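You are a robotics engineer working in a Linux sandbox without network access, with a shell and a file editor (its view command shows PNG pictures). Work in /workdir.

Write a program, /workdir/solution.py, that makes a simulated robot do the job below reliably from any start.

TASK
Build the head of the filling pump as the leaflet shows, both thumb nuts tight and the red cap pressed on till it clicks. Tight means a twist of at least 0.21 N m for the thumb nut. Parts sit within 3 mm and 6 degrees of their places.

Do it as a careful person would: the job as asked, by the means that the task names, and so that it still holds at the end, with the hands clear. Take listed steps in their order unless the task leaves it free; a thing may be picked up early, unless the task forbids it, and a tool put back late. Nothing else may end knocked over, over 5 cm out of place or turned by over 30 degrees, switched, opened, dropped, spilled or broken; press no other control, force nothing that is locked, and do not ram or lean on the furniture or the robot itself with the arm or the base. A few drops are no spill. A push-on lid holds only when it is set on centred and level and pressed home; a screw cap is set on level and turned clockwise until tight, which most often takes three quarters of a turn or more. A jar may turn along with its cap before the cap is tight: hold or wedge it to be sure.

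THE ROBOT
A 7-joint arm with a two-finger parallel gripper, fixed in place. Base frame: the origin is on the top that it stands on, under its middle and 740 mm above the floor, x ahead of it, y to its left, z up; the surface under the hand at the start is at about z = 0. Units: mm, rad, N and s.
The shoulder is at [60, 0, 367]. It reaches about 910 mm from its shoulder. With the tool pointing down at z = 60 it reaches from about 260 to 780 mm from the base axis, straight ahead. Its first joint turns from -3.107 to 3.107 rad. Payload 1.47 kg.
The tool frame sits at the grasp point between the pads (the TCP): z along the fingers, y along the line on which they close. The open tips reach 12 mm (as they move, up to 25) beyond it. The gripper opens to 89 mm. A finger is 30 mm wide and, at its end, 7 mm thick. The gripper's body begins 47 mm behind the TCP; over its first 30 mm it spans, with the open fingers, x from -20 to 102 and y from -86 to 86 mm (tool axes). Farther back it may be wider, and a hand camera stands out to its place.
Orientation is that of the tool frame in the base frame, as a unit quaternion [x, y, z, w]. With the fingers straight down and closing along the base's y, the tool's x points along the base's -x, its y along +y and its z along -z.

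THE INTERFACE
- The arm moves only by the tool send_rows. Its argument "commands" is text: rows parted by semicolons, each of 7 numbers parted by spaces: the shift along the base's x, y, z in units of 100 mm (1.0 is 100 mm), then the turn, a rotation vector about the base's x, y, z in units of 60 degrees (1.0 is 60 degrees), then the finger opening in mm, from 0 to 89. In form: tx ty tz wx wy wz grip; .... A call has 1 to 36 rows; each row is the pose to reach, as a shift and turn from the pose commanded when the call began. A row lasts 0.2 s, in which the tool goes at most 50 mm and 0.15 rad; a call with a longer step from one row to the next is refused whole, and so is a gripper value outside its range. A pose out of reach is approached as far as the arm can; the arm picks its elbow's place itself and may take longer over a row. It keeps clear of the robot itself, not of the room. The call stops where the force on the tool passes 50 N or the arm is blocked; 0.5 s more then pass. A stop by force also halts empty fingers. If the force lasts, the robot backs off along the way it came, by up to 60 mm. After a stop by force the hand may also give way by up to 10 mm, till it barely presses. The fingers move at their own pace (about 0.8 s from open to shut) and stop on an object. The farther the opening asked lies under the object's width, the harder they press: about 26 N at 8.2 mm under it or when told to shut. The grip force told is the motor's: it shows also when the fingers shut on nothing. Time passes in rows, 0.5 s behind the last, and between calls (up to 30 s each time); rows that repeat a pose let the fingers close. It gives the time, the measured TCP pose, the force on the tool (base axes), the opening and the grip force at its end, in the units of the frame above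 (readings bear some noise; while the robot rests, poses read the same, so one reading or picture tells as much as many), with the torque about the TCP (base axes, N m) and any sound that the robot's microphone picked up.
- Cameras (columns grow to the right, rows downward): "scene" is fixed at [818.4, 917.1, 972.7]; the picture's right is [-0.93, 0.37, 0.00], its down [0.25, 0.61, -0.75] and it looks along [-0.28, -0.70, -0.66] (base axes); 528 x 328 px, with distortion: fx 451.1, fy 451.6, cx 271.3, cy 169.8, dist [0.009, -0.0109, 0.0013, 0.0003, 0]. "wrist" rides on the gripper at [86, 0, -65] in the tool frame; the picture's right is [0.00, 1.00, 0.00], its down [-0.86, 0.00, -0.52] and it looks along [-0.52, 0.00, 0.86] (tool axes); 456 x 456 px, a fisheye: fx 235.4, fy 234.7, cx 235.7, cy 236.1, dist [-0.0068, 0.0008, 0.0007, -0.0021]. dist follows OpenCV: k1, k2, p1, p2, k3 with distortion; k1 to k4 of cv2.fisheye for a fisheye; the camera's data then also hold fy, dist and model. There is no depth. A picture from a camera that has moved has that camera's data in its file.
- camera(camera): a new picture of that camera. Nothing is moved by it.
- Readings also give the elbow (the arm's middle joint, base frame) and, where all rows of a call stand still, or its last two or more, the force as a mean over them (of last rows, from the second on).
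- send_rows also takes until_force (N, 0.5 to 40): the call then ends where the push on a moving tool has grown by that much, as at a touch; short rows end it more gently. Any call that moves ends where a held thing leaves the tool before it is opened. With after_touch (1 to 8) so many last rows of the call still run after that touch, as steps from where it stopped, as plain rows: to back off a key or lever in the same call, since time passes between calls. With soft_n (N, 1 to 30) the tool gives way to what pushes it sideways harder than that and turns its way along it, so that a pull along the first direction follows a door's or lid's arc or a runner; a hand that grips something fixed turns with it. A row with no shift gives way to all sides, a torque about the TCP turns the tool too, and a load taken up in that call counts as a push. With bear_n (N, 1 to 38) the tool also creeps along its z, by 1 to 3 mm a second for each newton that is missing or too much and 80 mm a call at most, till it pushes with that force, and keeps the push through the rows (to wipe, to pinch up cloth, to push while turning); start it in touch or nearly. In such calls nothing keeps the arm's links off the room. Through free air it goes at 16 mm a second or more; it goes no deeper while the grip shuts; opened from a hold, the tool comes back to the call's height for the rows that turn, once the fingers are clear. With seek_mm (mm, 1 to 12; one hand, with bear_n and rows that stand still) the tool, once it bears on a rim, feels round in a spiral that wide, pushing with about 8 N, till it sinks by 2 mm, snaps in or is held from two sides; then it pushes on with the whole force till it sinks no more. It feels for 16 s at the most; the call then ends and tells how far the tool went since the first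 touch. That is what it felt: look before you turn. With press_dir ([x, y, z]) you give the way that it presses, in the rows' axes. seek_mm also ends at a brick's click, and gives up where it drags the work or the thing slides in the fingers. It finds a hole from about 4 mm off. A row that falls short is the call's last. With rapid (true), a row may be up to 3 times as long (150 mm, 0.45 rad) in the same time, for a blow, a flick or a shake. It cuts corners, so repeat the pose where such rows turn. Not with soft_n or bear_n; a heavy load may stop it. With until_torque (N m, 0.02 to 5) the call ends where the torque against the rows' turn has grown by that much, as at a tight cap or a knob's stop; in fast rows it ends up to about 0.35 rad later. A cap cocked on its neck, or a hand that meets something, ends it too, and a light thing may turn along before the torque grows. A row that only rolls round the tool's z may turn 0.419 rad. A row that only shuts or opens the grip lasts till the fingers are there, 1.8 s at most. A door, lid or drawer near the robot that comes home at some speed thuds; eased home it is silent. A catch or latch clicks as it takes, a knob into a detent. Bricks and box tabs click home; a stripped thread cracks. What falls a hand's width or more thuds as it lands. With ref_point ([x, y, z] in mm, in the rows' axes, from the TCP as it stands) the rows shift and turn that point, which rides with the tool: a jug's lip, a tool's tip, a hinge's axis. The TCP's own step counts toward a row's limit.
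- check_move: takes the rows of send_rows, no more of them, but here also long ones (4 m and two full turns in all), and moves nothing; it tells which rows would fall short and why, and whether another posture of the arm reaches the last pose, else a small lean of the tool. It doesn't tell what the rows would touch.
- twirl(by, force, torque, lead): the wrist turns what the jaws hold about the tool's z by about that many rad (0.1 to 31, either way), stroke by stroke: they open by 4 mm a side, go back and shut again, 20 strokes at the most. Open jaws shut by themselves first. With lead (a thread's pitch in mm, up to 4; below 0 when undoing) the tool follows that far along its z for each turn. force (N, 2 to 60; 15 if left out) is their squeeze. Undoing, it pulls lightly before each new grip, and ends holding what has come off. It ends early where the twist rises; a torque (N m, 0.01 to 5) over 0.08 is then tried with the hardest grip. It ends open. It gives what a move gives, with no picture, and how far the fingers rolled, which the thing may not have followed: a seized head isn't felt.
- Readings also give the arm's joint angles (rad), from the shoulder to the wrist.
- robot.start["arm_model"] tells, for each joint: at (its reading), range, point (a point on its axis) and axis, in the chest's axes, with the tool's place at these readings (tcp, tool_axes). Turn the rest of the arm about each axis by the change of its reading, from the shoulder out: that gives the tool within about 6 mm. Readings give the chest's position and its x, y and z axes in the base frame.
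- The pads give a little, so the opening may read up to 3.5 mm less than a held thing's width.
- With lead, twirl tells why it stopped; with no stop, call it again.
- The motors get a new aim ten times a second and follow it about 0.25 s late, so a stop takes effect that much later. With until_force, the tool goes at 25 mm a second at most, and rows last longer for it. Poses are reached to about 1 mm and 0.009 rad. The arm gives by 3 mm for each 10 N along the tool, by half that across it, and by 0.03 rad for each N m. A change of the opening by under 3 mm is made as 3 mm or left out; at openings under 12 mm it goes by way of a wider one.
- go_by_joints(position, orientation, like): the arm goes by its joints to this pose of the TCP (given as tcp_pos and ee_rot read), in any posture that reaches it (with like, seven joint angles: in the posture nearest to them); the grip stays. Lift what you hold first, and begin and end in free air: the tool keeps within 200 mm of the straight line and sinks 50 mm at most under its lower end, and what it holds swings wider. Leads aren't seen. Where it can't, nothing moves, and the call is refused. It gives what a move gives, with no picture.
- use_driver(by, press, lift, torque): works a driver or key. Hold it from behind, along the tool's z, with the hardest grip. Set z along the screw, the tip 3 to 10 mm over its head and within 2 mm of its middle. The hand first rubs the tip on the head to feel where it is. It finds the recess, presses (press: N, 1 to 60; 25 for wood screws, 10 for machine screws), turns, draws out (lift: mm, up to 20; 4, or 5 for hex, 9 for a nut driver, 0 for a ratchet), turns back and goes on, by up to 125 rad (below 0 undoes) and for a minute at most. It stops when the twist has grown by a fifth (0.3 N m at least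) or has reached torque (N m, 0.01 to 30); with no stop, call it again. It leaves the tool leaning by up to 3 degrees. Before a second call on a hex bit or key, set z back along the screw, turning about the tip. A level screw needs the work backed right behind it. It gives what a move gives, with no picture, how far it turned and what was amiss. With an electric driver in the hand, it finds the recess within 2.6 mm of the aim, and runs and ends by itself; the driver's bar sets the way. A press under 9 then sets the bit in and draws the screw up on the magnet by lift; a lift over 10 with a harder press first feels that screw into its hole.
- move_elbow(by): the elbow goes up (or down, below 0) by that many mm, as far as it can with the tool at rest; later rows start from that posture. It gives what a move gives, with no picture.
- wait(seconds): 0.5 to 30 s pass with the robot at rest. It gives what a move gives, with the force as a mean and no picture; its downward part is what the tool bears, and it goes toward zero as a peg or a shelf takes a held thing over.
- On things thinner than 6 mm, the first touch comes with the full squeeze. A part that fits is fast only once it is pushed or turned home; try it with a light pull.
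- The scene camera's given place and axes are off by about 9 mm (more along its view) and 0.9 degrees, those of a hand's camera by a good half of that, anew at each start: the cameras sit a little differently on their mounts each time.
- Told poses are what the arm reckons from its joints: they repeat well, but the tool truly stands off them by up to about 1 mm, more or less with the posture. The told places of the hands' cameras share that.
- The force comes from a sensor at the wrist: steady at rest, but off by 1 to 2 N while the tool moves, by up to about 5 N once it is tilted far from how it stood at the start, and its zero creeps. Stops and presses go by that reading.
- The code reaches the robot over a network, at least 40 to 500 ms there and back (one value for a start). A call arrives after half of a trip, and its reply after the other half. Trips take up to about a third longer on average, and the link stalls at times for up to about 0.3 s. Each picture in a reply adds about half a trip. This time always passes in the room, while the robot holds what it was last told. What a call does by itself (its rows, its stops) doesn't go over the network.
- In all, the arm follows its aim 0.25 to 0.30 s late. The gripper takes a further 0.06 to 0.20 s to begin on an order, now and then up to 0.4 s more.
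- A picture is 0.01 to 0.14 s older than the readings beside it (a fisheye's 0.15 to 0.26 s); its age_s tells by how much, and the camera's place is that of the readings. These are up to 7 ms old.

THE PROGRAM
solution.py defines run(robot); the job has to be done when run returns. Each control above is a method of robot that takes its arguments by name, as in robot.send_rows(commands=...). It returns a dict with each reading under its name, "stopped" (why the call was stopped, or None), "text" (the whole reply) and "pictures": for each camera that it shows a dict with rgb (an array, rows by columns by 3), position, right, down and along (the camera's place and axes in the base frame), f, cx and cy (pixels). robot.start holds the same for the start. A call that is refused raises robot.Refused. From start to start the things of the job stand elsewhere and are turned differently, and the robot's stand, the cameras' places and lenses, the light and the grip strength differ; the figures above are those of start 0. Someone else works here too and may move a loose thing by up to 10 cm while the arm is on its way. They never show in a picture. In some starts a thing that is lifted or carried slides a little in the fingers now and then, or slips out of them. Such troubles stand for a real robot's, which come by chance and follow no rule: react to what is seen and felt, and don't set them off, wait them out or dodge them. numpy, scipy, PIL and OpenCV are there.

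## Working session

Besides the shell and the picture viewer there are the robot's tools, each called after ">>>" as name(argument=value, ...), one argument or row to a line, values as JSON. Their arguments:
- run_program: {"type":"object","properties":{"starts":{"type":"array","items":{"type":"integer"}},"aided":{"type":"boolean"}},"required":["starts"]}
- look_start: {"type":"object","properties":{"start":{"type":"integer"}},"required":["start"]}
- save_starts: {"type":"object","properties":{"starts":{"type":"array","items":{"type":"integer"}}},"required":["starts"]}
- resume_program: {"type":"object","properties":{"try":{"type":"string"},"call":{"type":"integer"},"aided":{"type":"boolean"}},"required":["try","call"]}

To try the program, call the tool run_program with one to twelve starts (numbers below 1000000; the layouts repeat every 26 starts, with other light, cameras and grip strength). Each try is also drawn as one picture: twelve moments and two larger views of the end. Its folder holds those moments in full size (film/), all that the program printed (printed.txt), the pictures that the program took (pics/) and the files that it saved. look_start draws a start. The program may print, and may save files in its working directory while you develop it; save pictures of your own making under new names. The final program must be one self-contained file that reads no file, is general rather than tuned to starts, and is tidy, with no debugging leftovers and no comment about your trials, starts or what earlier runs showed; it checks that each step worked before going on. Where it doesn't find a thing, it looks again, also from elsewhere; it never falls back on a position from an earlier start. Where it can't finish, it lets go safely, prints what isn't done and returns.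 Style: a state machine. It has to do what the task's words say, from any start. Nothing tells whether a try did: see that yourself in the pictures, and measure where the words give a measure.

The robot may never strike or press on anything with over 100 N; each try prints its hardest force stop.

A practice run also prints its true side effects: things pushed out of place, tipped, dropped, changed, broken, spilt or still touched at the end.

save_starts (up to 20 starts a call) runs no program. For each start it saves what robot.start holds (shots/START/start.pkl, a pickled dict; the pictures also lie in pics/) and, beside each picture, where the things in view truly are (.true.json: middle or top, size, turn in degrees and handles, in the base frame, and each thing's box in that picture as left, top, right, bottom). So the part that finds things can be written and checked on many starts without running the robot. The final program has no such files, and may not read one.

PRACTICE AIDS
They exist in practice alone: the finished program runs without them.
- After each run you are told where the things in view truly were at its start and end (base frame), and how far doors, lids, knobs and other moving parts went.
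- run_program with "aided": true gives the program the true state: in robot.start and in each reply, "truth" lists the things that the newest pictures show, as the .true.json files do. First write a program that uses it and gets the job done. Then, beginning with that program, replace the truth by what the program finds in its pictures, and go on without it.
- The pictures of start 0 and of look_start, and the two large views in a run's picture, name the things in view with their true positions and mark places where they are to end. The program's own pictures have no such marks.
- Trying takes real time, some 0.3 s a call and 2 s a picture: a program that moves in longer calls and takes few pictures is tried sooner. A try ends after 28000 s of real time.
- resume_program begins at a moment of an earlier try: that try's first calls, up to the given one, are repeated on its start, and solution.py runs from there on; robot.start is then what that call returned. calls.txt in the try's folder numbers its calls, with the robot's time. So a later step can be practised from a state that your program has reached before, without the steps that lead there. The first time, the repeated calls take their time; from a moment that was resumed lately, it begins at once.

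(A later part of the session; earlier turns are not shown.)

View /workdir/v/ends.png

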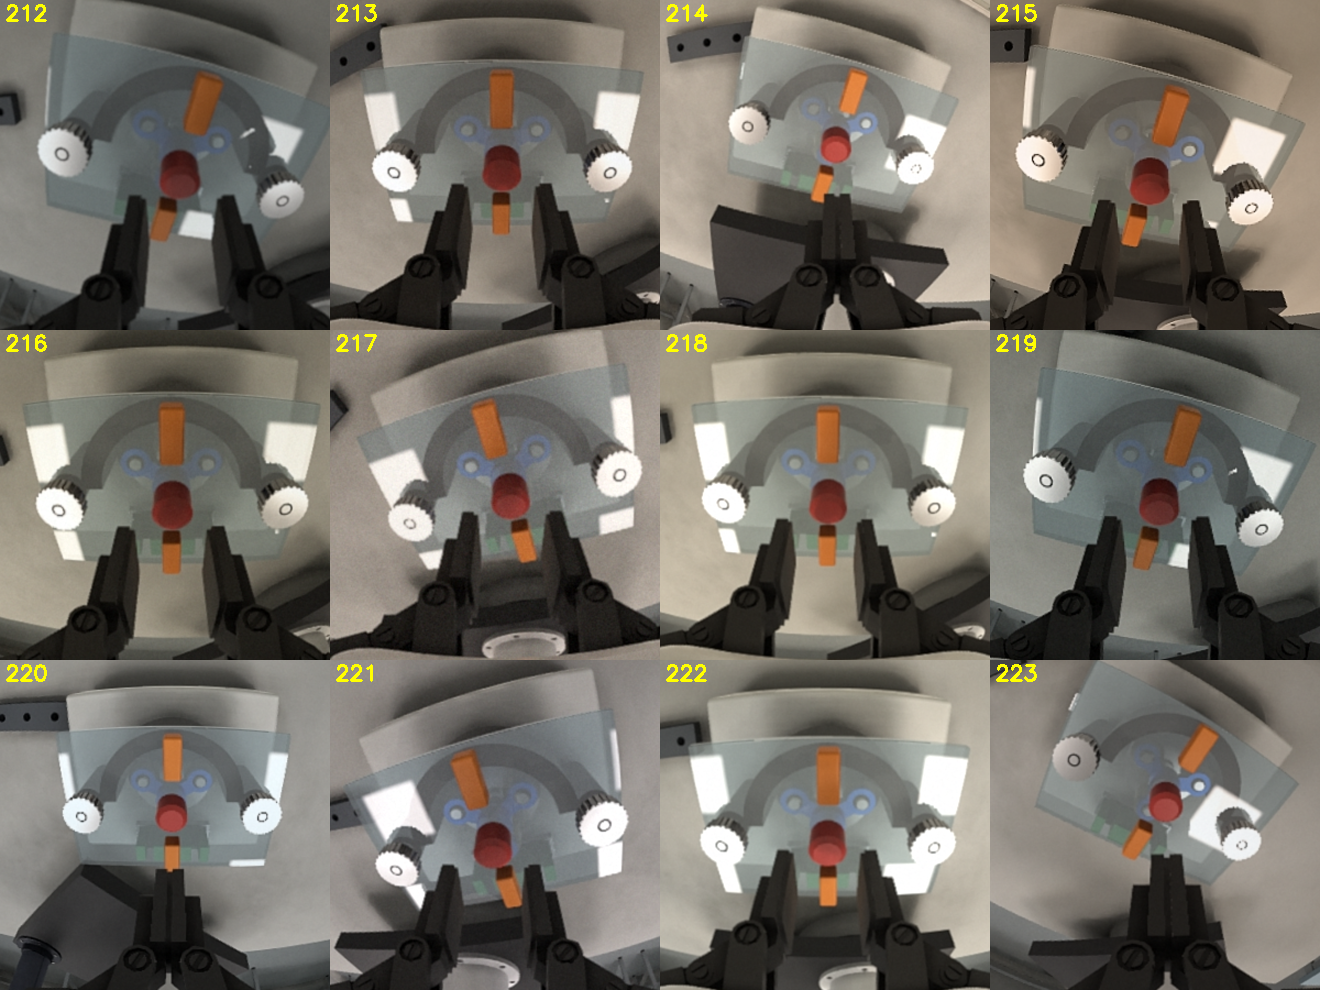

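View /workdir/runs/041_start214/film.png

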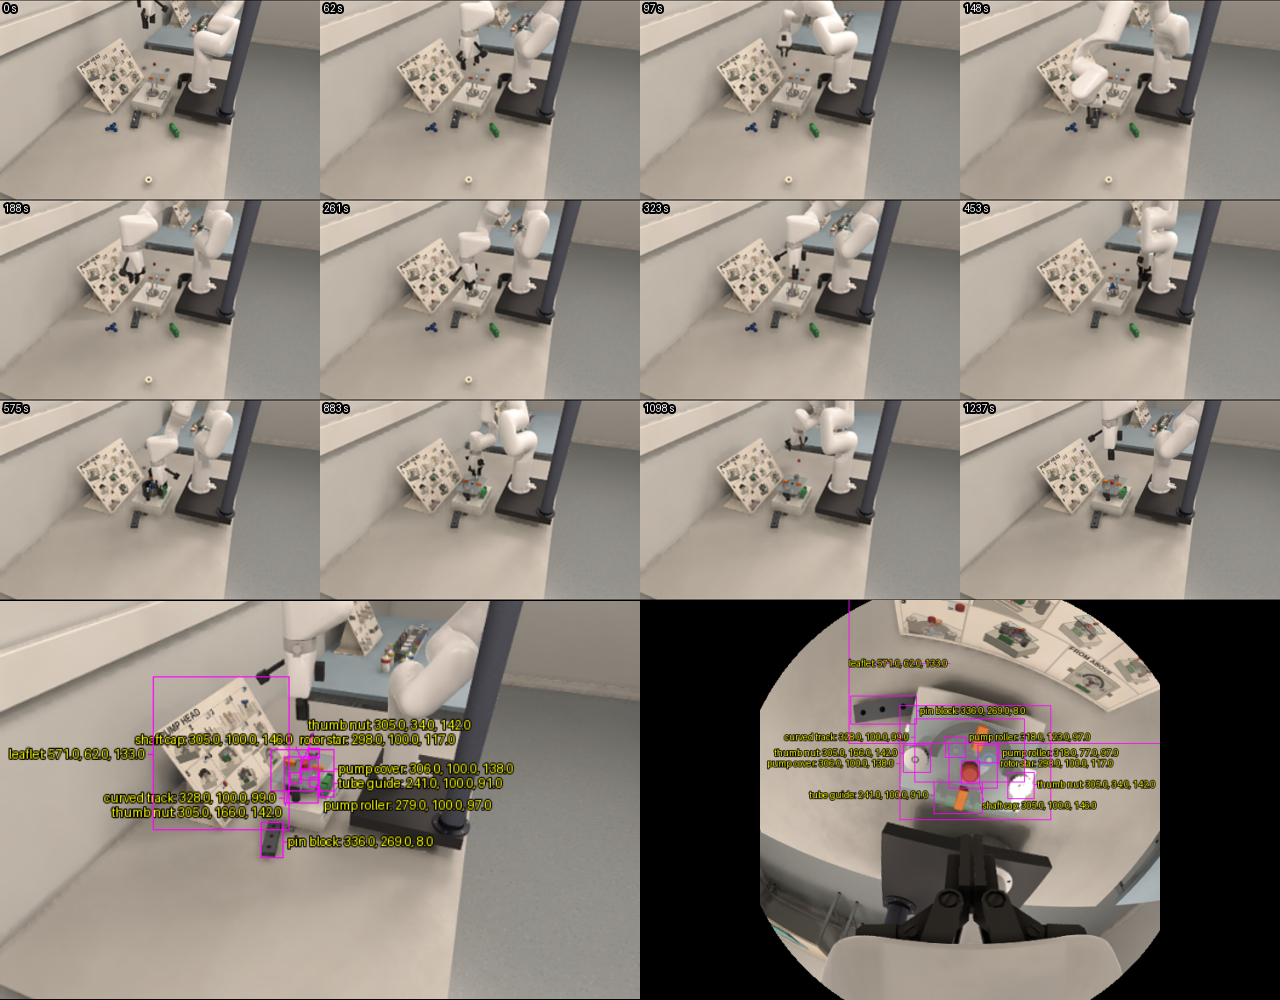

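>>> run_program(
  starts=[224,225,226,227,228,229,230,231,232,233,234,235],
)

```text
start 224: the program ran to its end; ended at 994 s after 401 calls; force stops 0; side effects: none; picture: runs/042_start224/film.png
truly, at the start (base frame, mm): roller pin middle [462.0, 442.0, 26.0], turned -93.0 degrees; pump roller middle [170.0, 150.0, 11.0], turned -70.0 degrees; roller pin middle [459.0, 402.0, 26.0], turned -93.0 degrees; pump roller middle [474.0, 106.0, 11.0], turned 159.0 degrees; roller pin middle [457.0, 362.0, 26.0], turned -93.0 degrees; pump roller middle [386.0, 420.0, 11.0], turned 15.0 degrees; rotor star middle [151.0, 325.0, 9.0], turned -100.0 degrees; curved track middle [254.0, -10.0, 29.0], turned -113.0 degrees; tube guide middle [462.0, 577.0, 21.0], turned -66.0 degrees; pump cover middle [431.0, -92.0, 10.0], turned -73.0 degrees; thumb nut middle [557.0, -244.0, 8.0], turned 49.0 degrees; thumb nut middle [173.0, -294.0, 8.0], turned -100.0 degrees; shaft cap middle [266.0, -347.0, 10.0], turned 141.0 degrees; leaflet middle [650.0, 135.0, 133.0], turned -93.0 degrees
truly, at the end (base frame, mm): roller pin middle [368.0, 173.0, 97.0], turned -75.0 degrees; pump roller middle [329.0, 149.0, 97.0], turned 79.0 degrees; pump roller middle [368.0, 173.0, 97.0], turned -141.0 degrees; roller pin middle [368.0, 127.0, 97.0], turned 166.0 degrees; pump roller middle [369.0, 127.0, 97.0], turned -105.0 degrees; rotor star middle [349.0, 149.0, 117.0], turned -90.0 degrees; curved track middle [378.0, 151.0, 99.0], turned -90.0 degrees; tube guide middle [291.0, 150.0, 91.0], turned -89.0 degrees; pump cover middle [356.0, 151.0, 138.0], turned -90.0 degrees; thumb nut middle [355.0, 84.0, 142.0], turned 68.0 degrees; thumb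 nut middle [355.0, 216.0, 142.0], turned -42.0 degrees; shaft cap middle [355.0, 150.0, 146.0], turned -148.0 degrees; leaflet middle [650.0, 135.0, 133.0], turned -93.0 degrees; pin block middle [459.0, 402.0, 8.0], turned -93.0 degrees
Setback: the arm stopped on its way 
The pump head is built.

start 225: the program ran to its end; ended at 1112 s after 426 calls; force stops 0; side effects: none; picture: runs/042_start225/film.png
truly, at the start (base frame, mm): roller pin middle [359.0, 259.0, 26.0], turned -77.0 degrees; pump roller middle [379.0, 95.0, 11.0], turned -45.0 degrees; pump roller middle [220.0, 287.0, 11.0], turned 154.0 degrees; pump roller middle [315.0, 352.0, 11.0], turned 32.0 degrees; rotor star middle [422.0, 406.0, 9.0], turned 130.0 degrees; curved track middle [188.0, -189.0, 29.0], turned -122.0 degrees; tube guide middle [452.0, 311.0, 21.0], turned 109.0 degrees; pump cover middle [584.0, -319.0, 10.0], turned 94.0 degrees; thumb nut middle [338.0, -287.0, 8.0], turned -159.0 degrees; thumb nut middle [410.0, -425.0, 8.0], turned 121.0 degrees; shaft cap middle [167.0, -445.0, 10.0], turned 11.0 degrees; leaflet middle [571.0, 43.0, 133.0], turned -86.0 degrees; pin block middle [368.0, 220.0, 8.0], turned -77.0 degrees
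truly, at the end (base frame, mm): pump roller middle [368.0, -27.0, 97.0], turned -45.0 degrees; roller pin middle [368.0, -72.0, 97.0], turned 153.0 degrees; pump roller middle [368.0, -73.0, 97.0], turned 20.0 degrees; roller pin middle [368.0, -27.0, 97.0], turned -45.0 degrees; pump roller middle [330.0, -50.0, 97.0], turned -34.0 degrees; rotor star middle [358.0, -45.0, 117.0], turned 150.0 degrees; curved track middle [378.0, -50.0, 99.0], turned -90.0 degrees; tube guide middle [291.0, -51.0, 91.0], turned -90.0 degrees; pump cover middle [355.0, -50.0, 138.0], turned -90.0 degrees; thumb nut middle [355.0, 16.0, 142.0], turned -144.0 degrees; thumb nut middle [355.0, -116.0, 142.0], turned 121.0 degrees; shaft cap middle [355.0, -50.0, 146.0], turned 64.0 degrees; leaflet middle [571.0, 43.0, 133.0], turned -86.0 degrees; pin block middle [368.0, 220.0, 8.0], turned -77.0 degrees
The pump head is built.

start 226: the program ran to its end; ended at 973 s after 386 calls; force stops 0; side effects: none; picture: runs/042_start226/film.png
truly, at the start (base frame, mm): roller pin middle [37.0, 402.0, 26.0], turned -39.0 degrees; pump roller middle [322.0, 383.0, 11.0], turned 179.0 degrees; roller pin middle [68.0, 377.0, 26.0], turned -39.0 degrees; pump roller middle [232.0, 335.0, 11.0], turned 73.0 degrees; roller pin middle [99.0, 352.0, 26.0], turned -39.0 degrees; pump roller middle [10.0, 282.0, 11.0], turned -99.0 degrees; rotor star middle [3.0, 548.0, 9.0], turned 67.0 degrees; curved track middle [390.0, -16.0, 29.0], turned -56.0 degrees; tube guide middle [196.0, 528.0, 21.0], turned -76.0 degrees; pump cover middle [506.0, 123.0, 10.0], turned -23.0 degrees; thumb nut middle [707.0, -21.0, 8.0], turned 122.0 degrees; thumb nut middle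 [638.0, 33.0, 8.0], turned -93.0 degrees; shaft cap middle [615.0, -134.0, 10.0], turned -52.0 degrees; leaflet middle [540.0, 388.0, 133.0], turned -45.0 degrees
truly, at the end (base frame, mm): roller pin middle [312.0, 209.0, 97.0], turned -164.0 degrees; pump roller middle [312.0, 209.0, 97.0], turned 58.0 degrees; roller pin middle [279.0, 241.0, 97.0], turned -31.0 degrees; pump roller middle [279.0, 242.0, 97.0], turned 58.0 degrees; pump roller middle [269.0, 198.0, 97.0], turned -174.0 degrees; rotor star middle [282.0, 211.0, 117.0], turned -45.0 degrees; curved track middle [303.0, 232.0, 99.0], turned -45.0 degrees; tube guide middle [241.0, 170.0, 91.0], turned -45.0 degrees; pump cover middle [286.0, 217.0, 138.0], turned -45.0 degrees; thumb nut middle [333.0, 169.0, 142.0], turned 125.0 degrees; thumb nut middle [240.0, 262.0, 142.0], turned -62.0 degrees; shaft cap middle [286.0, 216.0, 146.0], turned 6.0 degrees; leaflet middle [540.0, 388.0, 133.0], turned -45.0 degrees; pin block middle [68.0, 377.0, 8.0], turned -39.0 degrees
The pump head is built.

start 227: the program ran to its end; ended at 1030 s after 402 calls; force stops 0; side effects: none; picture: runs/042_start227/film.png
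truly, at the start (base frame, mm): roller pin middle [275.0, 298.0, 26.0], turned -59.0 degrees; pump roller middle [420.0, -121.0, 11.0], turned 38.0 degrees; roller pin middle [295.0, 264.0, 26.0], turned -59.0 degrees; pump roller middle [255.0, -26.0, 11.0], turned 132.0 degrees; roller pin middle [316.0, 229.0, 26.0], turned -59.0 degrees; pump roller middle [181.0, 394.0, 11.0], turned 171.0 degrees; rotor star middle [119.0, 360.0, 9.0], turned 141.0 degrees; curved track middle [538.0, -196.0, 29.0], turned -40.0 degrees; tube guide middle [233.0, 129.0, 21.0], turned -159.0 degrees; pump cover middle [670.0, -86.0, 10.0], turned -39.0 degrees; thumb nut middle [492.0, -50.0, 8.0], turned 91.0 degrees; thumb nut middle [741.0, -277.0, 8.0], turned 55.0 degrees; shaft cap middle [620.0, -325.0, 10.0], turned -58.0 degrees; leaflet middle [608.0, 296.0, 133.0], turned -49.0 degrees; pin block middle [295.0, 264.0, 8.0], turned -59.0 degrees
truly, at the end (base frame, mm): roller pin middle [421.0, 100.0, 97.0], turned -14.0 degrees; pump roller middle [454.0, 68.0, 97.0], turned 53.0 degrees; roller pin middle [453.0, 68.0, 97.0], turned -165.0 degrees; pump roller middle [410.0, 56.0, 97.0], turned 28.0 degrees; pump roller middle [421.0, 100.0, 97.0], turned -144.0 degrees; rotor star middle [435.0, 73.0, 117.0], turned 75.0 degrees; curved track middle [445.0, 90.0, 99.0], turned -45.0 degrees; tube guide middle [382.0, 29.0, 91.0], turned 135.0 degrees; pump cover middle [429.0, 75.0, 138.0], turned -45.0 degrees; thumb nut middle [474.0, 28.0, 142.0], turned 78.0 degrees; thumb nut middle [381.0, 121.0, 142.0], turned 56.0 degrees; shaft cap middle [428.0, 74.0, 146.0], turned 16.0 degrees; leaflet middle [608.0, 296.0, 133.0], turned -49.0 degrees; pin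 block middle [296.0, 264.0, 8.0], turned -59.0 degrees
The pump head is built.

start 228: the program ran to its end; ended at 1009 s after 398 calls; force stops 0; side effects: none; picture: runs/042_start228/film.png
truly, at the start (base frame, mm): roller pin middle [311.0, 304.0, 26.0], turned -83.0 degrees; pump roller middle [507.0, 247.0, 11.0], turned 44.0 degrees; roller pin middle [316.0, 264.0, 26.0], turned -83.0 degrees; pump roller middle [390.0, 432.0, 11.0], turned -107.0 degrees; roller pin middle [321.0, 224.0, 26.0], turned -83.0 degrees; pump roller middle [245.0, 360.0, 11.0], turned -50.0 degrees; rotor star middle [321.0, 532.0, 9.0], turned -62.0 degrees; curved track middle [242.0, -129.0, 29.0], turned -76.0 degrees; tube guide middle [424.0, 180.0, 21.0], turned -152.0 degrees; pump cover middle [425.0, -198.0, 10.0], turned 75.0 degrees; thumb nut middle [385.0, -420.0, 8.0], turned -85.0 degrees; thumb nut middle [541.0, -347.0, 8.0], turned 25.0 degrees; shaft cap middle [462.0, -338.0, 10.0], turned 11.0 degrees; pin block middle [316.0, 264.0, 8.0], turned -83.0 degrees
truly, at the end (base frame, mm): pump roller middle [368.0, 72.0, 97.0], turned -1.0 degrees; pump roller middle [330.0, 50.0, 97.0], turned -152.0 degrees; roller pin middle [368.0, 72.0, 97.0], turned -60.0 degrees; pump roller middle [368.0, 27.0, 97.0], turned 176.0 degrees; rotor star middle [358.0, 56.0, 117.0], turned 150.0 degrees; curved track middle [378.0, 49.0, 99.0], turned -90.0 degrees; tube guide middle [290.0, 49.0, 91.0], turned 90.0 degrees; pump cover middle [356.0, 50.0, 138.0], turned 90.0 degrees; thumb nut middle [355.0, 116.0, 142.0], turned -58.0 degrees; thumb nut middle [355.0, -16.0, 142.0], turned 26.0 degrees; shaft cap middle [355.0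, 50.0, 146.0], turned 60.0 degrees; leaflet middle [644.0, 50.0, 133.0], turned -90.0 degrees; pin block middle [316.0, 264.0, 8.0], turned -83.0 degrees
Setback: the red cap has gone
Setback: the cap took a second push
The pump head is built.

start 229: the program ran to its end; ended at 993 s after 409 calls; force stops 0; side effects: none; picture: runs/042_start229/film.png
truly, at the start (base frame, mm): roller pin middle [609.0, 109.0, 26.0], turned -127.0 degrees; pump roller middle [644.0, 57.0, 11.0], turned 135.0 degrees; roller pin middle [585.0, 77.0, 26.0], turned -127.0 degrees; pump roller middle [424.0, 124.0, 11.0], turned -60.0 degrees; roller pin middle [561.0, 45.0, 26.0], turned -127.0 degrees; pump roller middle [620.0, 8.0, 11.0], turned -179.0 degrees; rotor star middle [534.0, -76.0, 9.0], turned 104.0 degrees; curved track middle [136.0, -161.0, 29.0], turned -112.0 degrees; tube guide middle [503.0, 207.0, 21.0], turned -139.0 degrees; pump cover middle [280.0, -235.0, 10.0], turned 55.0 degrees; thumb nut middle [223.0, 34.0, 8.0], turned -47.0 degrees; thumb nut middle [119.0, -345.0, 8.0], turned -158.0 degrees; shaft cap middle [32.0, -373.0, 10.0], turned -146.0 degrees; leaflet middle [587.0, -252.0, 133.0], turned -134.0 degrees; pin block middle [585.0, 77.0, 8.0], turned -127.0 degrees
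truly, at the end (base frame, mm): roller pin middle [418.0, -32.0, 97.0], turned -120.0 degrees; pump roller middle [386.0, -64.0, 97.0], turned 15.0 degrees; pump roller middle [418.0, -32.0, 97.0], turned -76.0 degrees; roller pin middle [386.0, -64.0, 97.0], turned 120.0 degrees; pump roller middle [374.0, -21.0, 97.0], turned -89.0 degrees; rotor star middle [391.0, -45.0, 117.0], turned -15.0 degrees; curved track middle [409.0, -55.0, 99.0], turned -135.0 degrees; tube guide middle [348.0, 6.0, 91.0], turned -135.0 degrees; pump cover middle [393.0, -39.0, 138.0], turned -135.0 degrees; thumb nut middle [439.0, 8.0, 142.0], turned -106.0 degrees; thumb nut middle [346.0, -85.0, 142.0], turned -125.0 degrees; shaft cap middle [392.0, -39.0, 146.0], turned -84.0 degrees; leaflet middle [587.0, -252.0, 133.0], turned -134.0 degrees; pin block middle [585.0, 76.0, 8.0], turned -127.0 degrees
The pump head is built.

start 230: the program ran to its end; ended at 1189 s after 413 calls; force stops 0; side effects: none; picture: runs/042_start230/film.png
truly, at the start (base frame, mm): roller pin middle [740.0, 139.0, 26.0], turned -135.0 degrees; pump roller middle [756.0, 71.0, 11.0], turned -158.0 degrees; roller pin middle [712.0, 111.0, 26.0], turned -135.0 degrees; pump roller middle [667.0, -4.0, 11.0], turned -62.0 degrees; roller pin middle [684.0, 83.0, 26.0], turned -135.0 degrees; pump roller middle [651.0, 298.0, 11.0], turned -111.0 degrees; rotor star middle [696.0, 215.0, 9.0], turned 70.0 degrees; curved track middle [308.0, -28.0, 29.0], turned -124.0 degrees; tube guide middle [613.0, 174.0, 21.0], turned 159.0 degrees; pump cover middle [414.0, -192.0, 10.0], turned -120.0 degrees; thumb nut middle [305.0, -428.0, 8.0], turned -18.0 degrees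; thumb nut middle [274.0, -275.0, 8.0], turned 120.0 degrees; shaft cap middle [461.0, -325.0, 10.0], turned -66.0 degrees; leaflet middle [730.0, -190.0, 133.0], turned -137.0 degrees
truly, at the end (base frame, mm): pump roller middle [492.0, -28.0, 97.0], turned 98.0 degrees; pump roller middle [524.0, 4.0, 97.0], turned -32.0 degrees; roller pin middle [492.0, -28.0, 97.0], turned 121.0 degrees; pump roller middle [480.0, 15.0, 97.0], turned -6.0 degrees; rotor star middle [505.0, -1.0, 117.0], turned 106.0 degrees; curved track middle [515.0, -19.0, 99.0], turned -135.0 degrees; tube guide middle [453.0, 41.0, 91.0], turned 45.0 degrees; pump cover middle [499.0, -2.0, 138.0], turned 45.0 degrees; thumb nut middle [452.0, -50.0, 142.0], turned 13.0 degrees; thumb nut middle [545.0, 43.0, 142.0], turned 137.0 degrees; shaft cap middle [499.0, -3.0, 146.0], turned -46.0 degrees; leaflet middle [730.0, -190.0, 133.0], turned -137.0 degrees; pin block middle [712.0, 112.0, 8.0], turned -135.0 degrees
Setback: the rotor star has gone
The pump head is built.

start 231: the program ran to its end; ended at 2010 s after 798 calls; force stops 0; side effects: none; picture: runs/042_start231/film.png
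truly, at the start (base frame, mm): roller pin middle [351.0, 328.0, 26.0], turned -42.0 degrees; pump roller middle [81.0, 494.0, 11.0], turned 72.0 degrees; roller pin middle [380.0, 301.0, 26.0], turned -42.0 degrees; pump roller middle [450.0, 19.0, 11.0], turned -54.0 degrees; roller pin middle [410.0, 274.0, 26.0], turned -42.0 degrees; pump roller middle [216.0, 253.0, 11.0], turned 146.0 degrees; rotor star middle [90.0, 373.0, 9.0], turned -2.0 degrees; curved track middle [484.0, -155.0, 29.0], turned -77.0 degrees; tube guide middle [365.0, 527.0, 21.0], turned -65.0 degrees; pump cover middle [596.0, -16.0, 10.0], turned -30.0 degrees; thumb nut middle [372.0, -39.0, 8.0], turned 84.0 degrees; thumb nut middle [724.0, -222.0, 8.0], turned 97.0 degrees; shaft cap middle [766.0, -157.0, 10.0], turned -53.0 degrees; pin block middle [380.0, 301.0, 8.0], turned -42.0 degrees
truly, at the end (base frame, mm): roller pin middle [357.0, 117.0, 80.0], turned -60.0 degrees; pump roller middle [81.0, 494.0, 11.0], turned 72.0 degrees; roller pin middle [339.0, 126.0, 97.0], turned 90.0 degrees; pump roller middle [450.0, 19.0, 11.0], turned -54.0 degrees; roller pin middle [383.0, 138.0, 97.0], turned -60.0 degrees; pump roller middle [216.0, 253.0, 11.0], turned 146.0 degrees; rotor star middle [90.0, 373.0, 9.0], turned -2.0 degrees; curved track middle [484.0, -155.0, 29.0], turned -77.0 degrees; tube guide middle [365.0, 527.0, 21.0], turned -65.0 degrees; pump cover middle [596.0, -16.0, 10.0], turned -30.0 degrees; thumb nut middle [372.0, -39.0, 8.0], turned 84.0 degrees; thumb nut middle [724.0, -222.0, 8.0], turned 97.0 degrees; shaft cap middle [766.0, -157.0, 10.0], turned -53.0 degrees
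Setback: the roller pin slipped out
Setback: the fingers missed the roller pin
Setback: the fingers missed the roller pin
Setback: no way to take the roller pin
Setback: the fingers missed the roller pin
Setback: the fingers missed the roller pin
Setback: things are not where they were
Setback: things are not where they were
Setback: the roller pin has gone
Setback: the roller pin is nowhere to be seen
Setback: things are not where they were
Setback: the roller pin has gone
Setback: the fingers missed the roller pin
Setback: no way to take the roller pin
Setback: the fingers missed the roller pin
Setback: things are not where they were
Setback: the fingers missed the roller pin
Setback: no way to take the roller pin
Setback: things are not where they were
Setback: the roller pin is nowhere to be seen
Not done, still to be fitted: roller pin, roller, roller, roller, rotor star, curved track, tube guide, cover, thumb nut, thumb nut, red cap

start 232: the program ran to its end; ended at 1018 s after 414 calls; force stops 0; side effects: none; picture: runs/042_start232/film.png
truly, at the start (base frame, mm): roller pin middle [360.0, 232.0, 26.0], turned -116.0 degrees; pump roller middle [257.0, 306.0, 11.0], turned 175.0 degrees; roller pin middle [342.0, 196.0, 26.0], turned -116.0 degrees; pump roller middle [532.0, 291.0, 11.0], turned 45.0 degrees; roller pin middle [324.0, 160.0, 26.0], turned -116.0 degrees; pump roller middle [427.0, 103.0, 11.0], turned -129.0 degrees; rotor star middle [439.0, 343.0, 9.0], turned -137.0 degrees; curved track middle [177.0, -253.0, 29.0], turned -90.0 degrees; tube guide middle [188.0, 75.0, 21.0], turned -62.0 degrees; pump cover middle [412.0, -334.0, 10.0], turned -105.0 degrees; thumb nut middle [309.0, -514.0, 8.0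], turned 177.0 degrees; thumb nut middle [586.0, -426.0, 8.0], turned -44.0 degrees; shaft cap middle [337.0, -469.0, 10.0], turned 173.0 degrees; pin block middle [342.0, 196.0, 8.0], turned -116.0 degrees
truly, at the end (base frame, mm): pump roller middle [330.0, -50.0, 97.0], turned 99.0 degrees; roller pin middle [368.0, -73.0, 97.0], turned 150.0 degrees; pump roller middle [369.0, -73.0, 97.0], turned -60.0 degrees; pump roller middle [368.0, -27.0, 97.0], turned -99.0 degrees; rotor star middle [348.0, -50.0, 117.0], turned -90.0 degrees; curved track middle [378.0, -50.0, 99.0], turned -90.0 degrees; tube guide middle [291.0, -50.0, 91.0], turned -90.0 degrees; pump cover middle [355.0, -50.0, 138.0], turned -90.0 degrees; thumb nut middle [355.0, -116.0, 142.0], turned -152.0 degrees; thumb nut middle [355.0, 16.0, 142.0], turned -29.0 degrees; shaft cap middle [355.0, -50.0, 146.0], turned -147.0 degrees; leaflet middle [647.0, 11.0, 133.0], turned -92.0 degrees; pin block middle [342.0, 196.0, 8.0], turned -116.0 degrees
The pump head is built.

start 233: the program ran to its end; ended at 1144 s after 466 calls; force stops 0; side effects: none; picture: runs/042_start233/film.png
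truly, at the start (base frame, mm): roller pin middle [673.0, 59.0, 26.0], turned -99.0 degrees; pump roller middle [429.0, 73.0, 11.0], turned -179.0 degrees; roller pin middle [667.0, 20.0, 26.0], turned -99.0 degrees; pump roller middle [768.0, 119.0, 11.0], turned 30.0 degrees; roller pin middle [661.0, -20.0, 26.0], turned -99.0 degrees; pump roller middle [709.0, 369.0, 11.0], turned 6.0 degrees; rotor star middle [401.0, 208.0, 9.0], turned -10.0 degrees; curved track middle [305.0, -111.0, 29.0], turned 68.0 degrees; tube guide middle [595.0, 303.0, 21.0], turned 49.0 degrees; pump cover middle [376.0, -245.0, 10.0], turned -137.0 degrees; thumb nut middle [126.0, -342.0, 8.0], turned 86.0 degrees; thumb nut middle [169.0, -207.0, 8.0], turned -114.0 degrees; shaft cap middle [281.0, -384.0, 10.0], turned 8.0 degrees; leaflet middle [695.0, -240.0, 133.0], turned -135.0 degrees
truly, at the end (base frame, mm): pump roller middle [524.0, 4.0, 97.0], turned 75.0 degrees; roller pin middle [492.0, -29.0, 97.0], turned 148.0 degrees; pump roller middle [492.0, -29.0, 97.0], turned -87.0 degrees; roller pin middle [524.0, 3.0, 97.0], turned -76.0 degrees; pump roller middle [481.0, 15.0, 97.0], turned -54.0 degrees; rotor star middle [497.0, -10.0, 117.0], turned -15.0 degrees; curved track middle [515.0, -20.0, 99.0], turned -135.0 degrees; tube guide middle [453.0, 42.0, 91.0], turned -135.0 degrees; pump cover middle [499.0, -3.0, 138.0], turned 45.0 degrees; thumb nut middle [545.0, 43.0, 142.0], turned 135.0 degrees; thumb nut middle [452.0, -50.0, 142.0], turned 44.0 degrees; shaft cap middle [499.0, -3.0, 146.0], turned 35.0 degrees; pin block middle [667.0, 20.0, 8.0], turned -99.0 degrees; leaflet middle [695.0, -240.0, 133.0], turned -135.0 degrees
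Setback: the roller has gone
Setback: the thumb nut slipped out
Setback: the red cap slipped out
The pump head is built.

start 234: the program ran to its end; ended at 1157 s after 438 calls; force stops 0; side effects: none; picture: runs/042_start234/film.png
truly, at the start (base frame, mm): roller pin middle [639.0, 125.0, 26.0], turned -137.0 degrees; pump roller middle [570.0, -76.0, 11.0], turned 112.0 degrees; roller pin middle [610.0, 98.0, 26.0], turned -137.0 degrees; pump roller middle [539.0, 162.0, 11.0], turned 110.0 degrees; roller pin middle [581.0, 71.0, 26.0], turned -137.0 degrees; pump roller middle [556.0, -15.0, 11.0], turned 116.0 degrees; rotor star middle [750.0, 127.0, 9.0], turned -67.0 degrees; curved track middle [104.0, -412.0, 29.0], turned 148.0 degrees; tube guide middle [546.0, 346.0, 21.0], turned -102.0 degrees; pump cover middle [216.0, -177.0, 10.0], turned -123.0 degrees; thumb nut middle [364.0, -270.0, 8.0], turned -100.0 degrees; thumb nut middle [461.0, -116.0, 8.0], turned 168.0 degrees; shaft cap middle [375.0, -431.0, 10.0], turned -14.0 degrees; leaflet middle [709.0, -136.0, 133.0], turned -135.0 degrees
truly, at the end (base frame, mm): pump roller middle [421.0, -29.0, 97.0], turned -113.0 degrees; pump roller middle [409.0, 15.0, 97.0], turned -130.0 degrees; pump roller middle [454.0, 4.0, 97.0], turned -168.0 degrees; rotor star middle [423.0, 1.0, 117.0], turned -135.0 degrees; curved track middle [445.0, -20.0, 99.0], turned -135.0 degrees; tube guide middle [382.0, 42.0, 91.0], turned 45.0 degrees; pump cover middle [427.0, -3.0, 138.0], turned 45.0 degrees; thumb nut middle [474.0, 43.0, 142.0], turned -86.0 degrees; thumb nut middle [381.0, -50.0, 142.0], turned -174.0 degrees; shaft cap middle [428.0, -3.0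, 146.0], turned 46.0 degrees; pin block middle [610.0, 98.0, 8.0], turned -137.0 degrees; leaflet middle [709.0, -136.0, 133.0], turned -135.0 degrees
Setback: the thumb nut had to be set aside
Setback: the cap took a second push
The pump head is built.

start 235: the program ran to its end; ended at 1021 s after 356 calls; force stops 0; side effects: none; picture: runs/042_start235/film.png
truly, at the start (base frame, mm): roller pin middle [525.0, 98.0, 26.0], turned -165.0 degrees; pump roller middle [691.0, 171.0, 11.0], turned 49.0 degrees; roller pin middle [486.0, 87.0, 26.0], turned -165.0 degrees; pump roller middle [674.0, 19.0, 11.0], turned -67.0 degrees; roller pin middle [448.0, 77.0, 26.0], turned -165.0 degrees; pump roller middle [762.0, 38.0, 11.0], turned -67.0 degrees; rotor star middle [827.0, 84.0, 9.0], turned -151.0 degrees; curved track middle [164.0, -284.0, 29.0], turned -131.0 degrees; tube guide middle [552.0, -89.0, 21.0], turned 62.0 degrees; pump cover middle [266.0, -349.0, 10.0], turned -134.0 degrees; thumb nut middle [168.0, -98.0, 8.0], turned 136.0 degrees; shaft cap middle [74.0, -420.0, 10.0], turned -114.0 degrees; leaflet middle [600.0, -308.0, 133.0], turned -137.0 degrees
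truly, at the end (base frame, mm): pump roller middle [385.0, -135.0, 97.0], turned -87.0 degrees; roller pin middle [386.0, -135.0, 97.0], turned 78.0 degrees; pump roller middle [374.0, -91.0, 97.0], turned 68.0 degrees; roller pin middle [417.0, -103.0, 97.0], turned -169.0 degrees; pump roller middle [418.0, -102.0, 97.0], turned -37.0 degrees; rotor star middle [399.0, -108.0, 117.0], turned 105.0 degrees; curved track middle [409.0, -125.0, 99.0], turned -135.0 degrees; tube guide middle [347.0, -65.0, 91.0], turned 45.0 degrees; pump cover middle [394.0, -109.0, 138.0], turned -135.0 degrees; thumb nut middle [439.0, -63.0, 142.0], turned 135.0 degrees; thumb nut middle [346.0, -156.0, 142.0], turned -77.0 degrees; shaft cap middle [392.0, -110.0, 146.0], turned -52.0 degrees; leaflet middle [600.0, -308.0, 133.0], turned -137.0 degrees; pin block middle [486.0, 87.0, 8.0], turned -165.0 degrees
The pump head is built.
```

```bash
cd /workdir && cmp solution.py old/solution_041.py && cmp solution.py runs/042_start235/solution.py && echo same; python - <<'E'
import cv2,glob,numpy as np
rows=[]
for s in range(224,236):
    P=sorted(glob.glob(f'runs/042_start{s}/pics/*wrist*.png'),key=lambda p:int(p.split('/')[-1].split('_')[0]))
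    p=P[-1] if s!=231 else P[len(P)//2]
    im=cv2.imread(p); im=cv2.resize(im[90:390,80:380],(330,330),interpolation=cv2.INTER_CUBIC); cv2.putText(im,str(s),(5,20),0,0.7,(0,255,255),2); rows.append(im)
cv2.imwrite('v/ends.png',np.vstack([np.hstack(rows[i:i+4]) for i in (0,4,8)]))
E
grep -c "slipped out" runs/04[12]_start*/printed.txt | grep -v ":0"; grep -l "not yet tight" runs/04[12]_start*/printed.txt; grep -l "second push" runs/04[12]_start*/printed.txt; tail -3 runs/042_start231/calls.txt
```

```text
same
runs/041_start214/printed.txt:4
runs/041_start216/printed.txt:1
runs/041_start218/printed.txt:1
runs/042_start231/printed.txt:1
runs/042_start233/printed.txt:2
runs/041_start214/printed.txt
runs/041_start220/printed.txt
runs/041_start223/printed.txt
runs/042_start228/printed.txt
runs/042_start234/printed.txt
795 2001.8 s go_by_joints
796 2002.1 s camera
797 2009.9 s send_rows
```

View /workdir/v/ends.png

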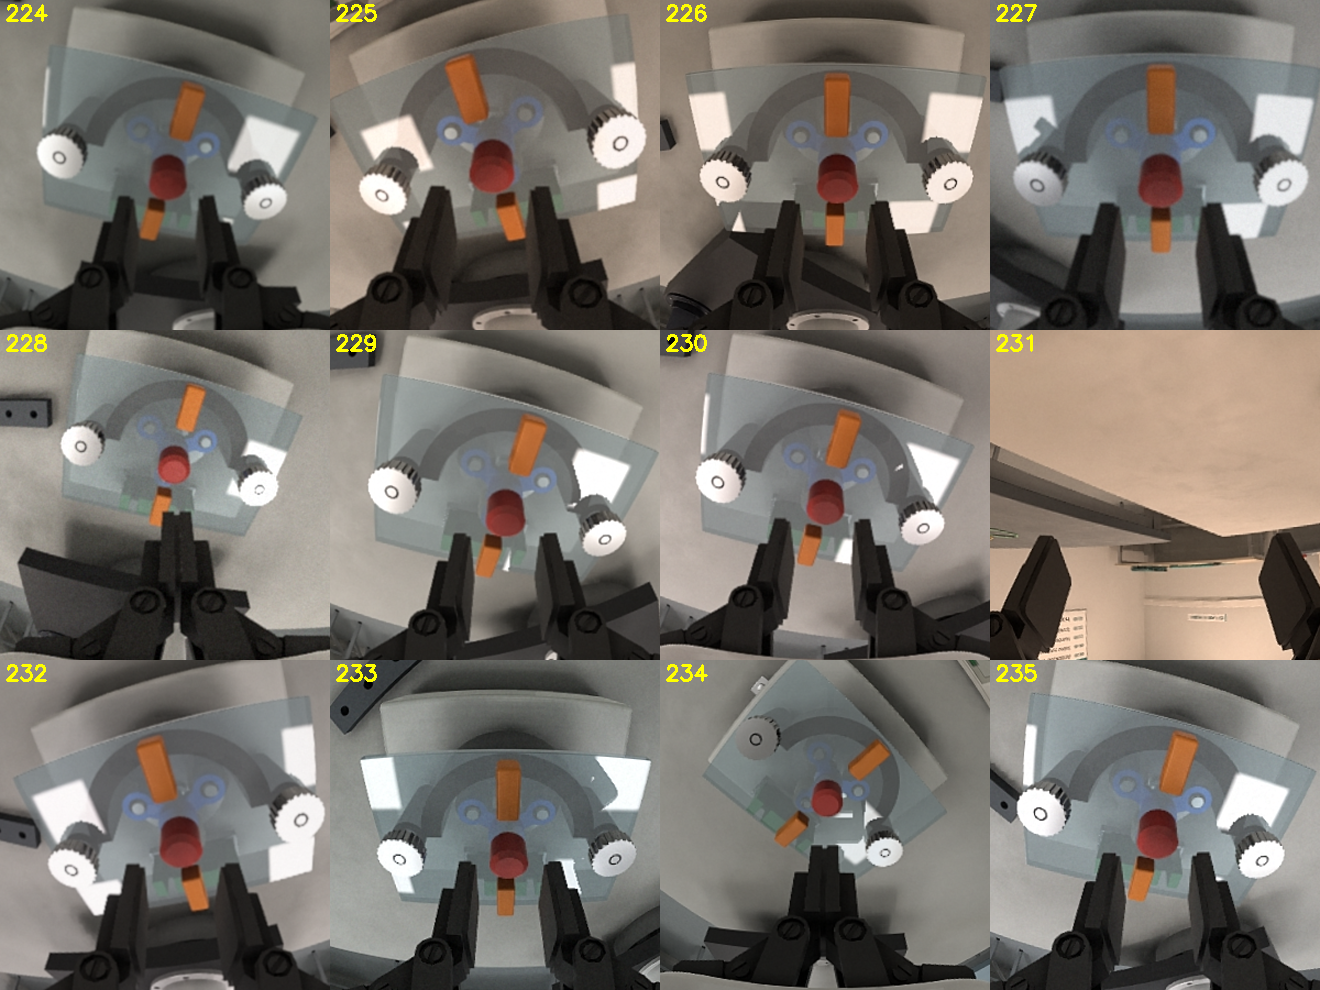

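View /workdir/runs/042_start231/film.png

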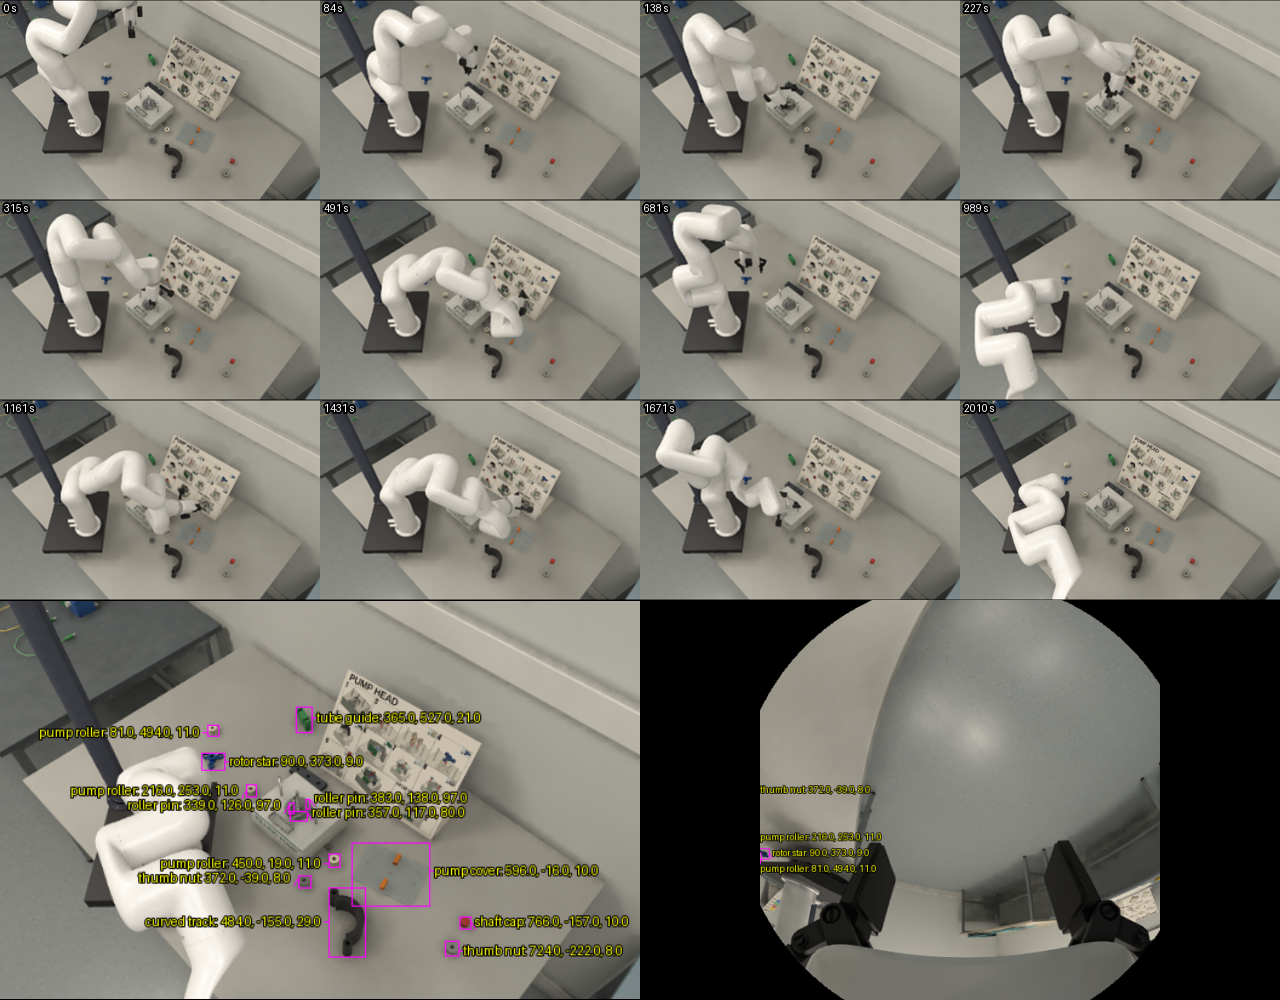

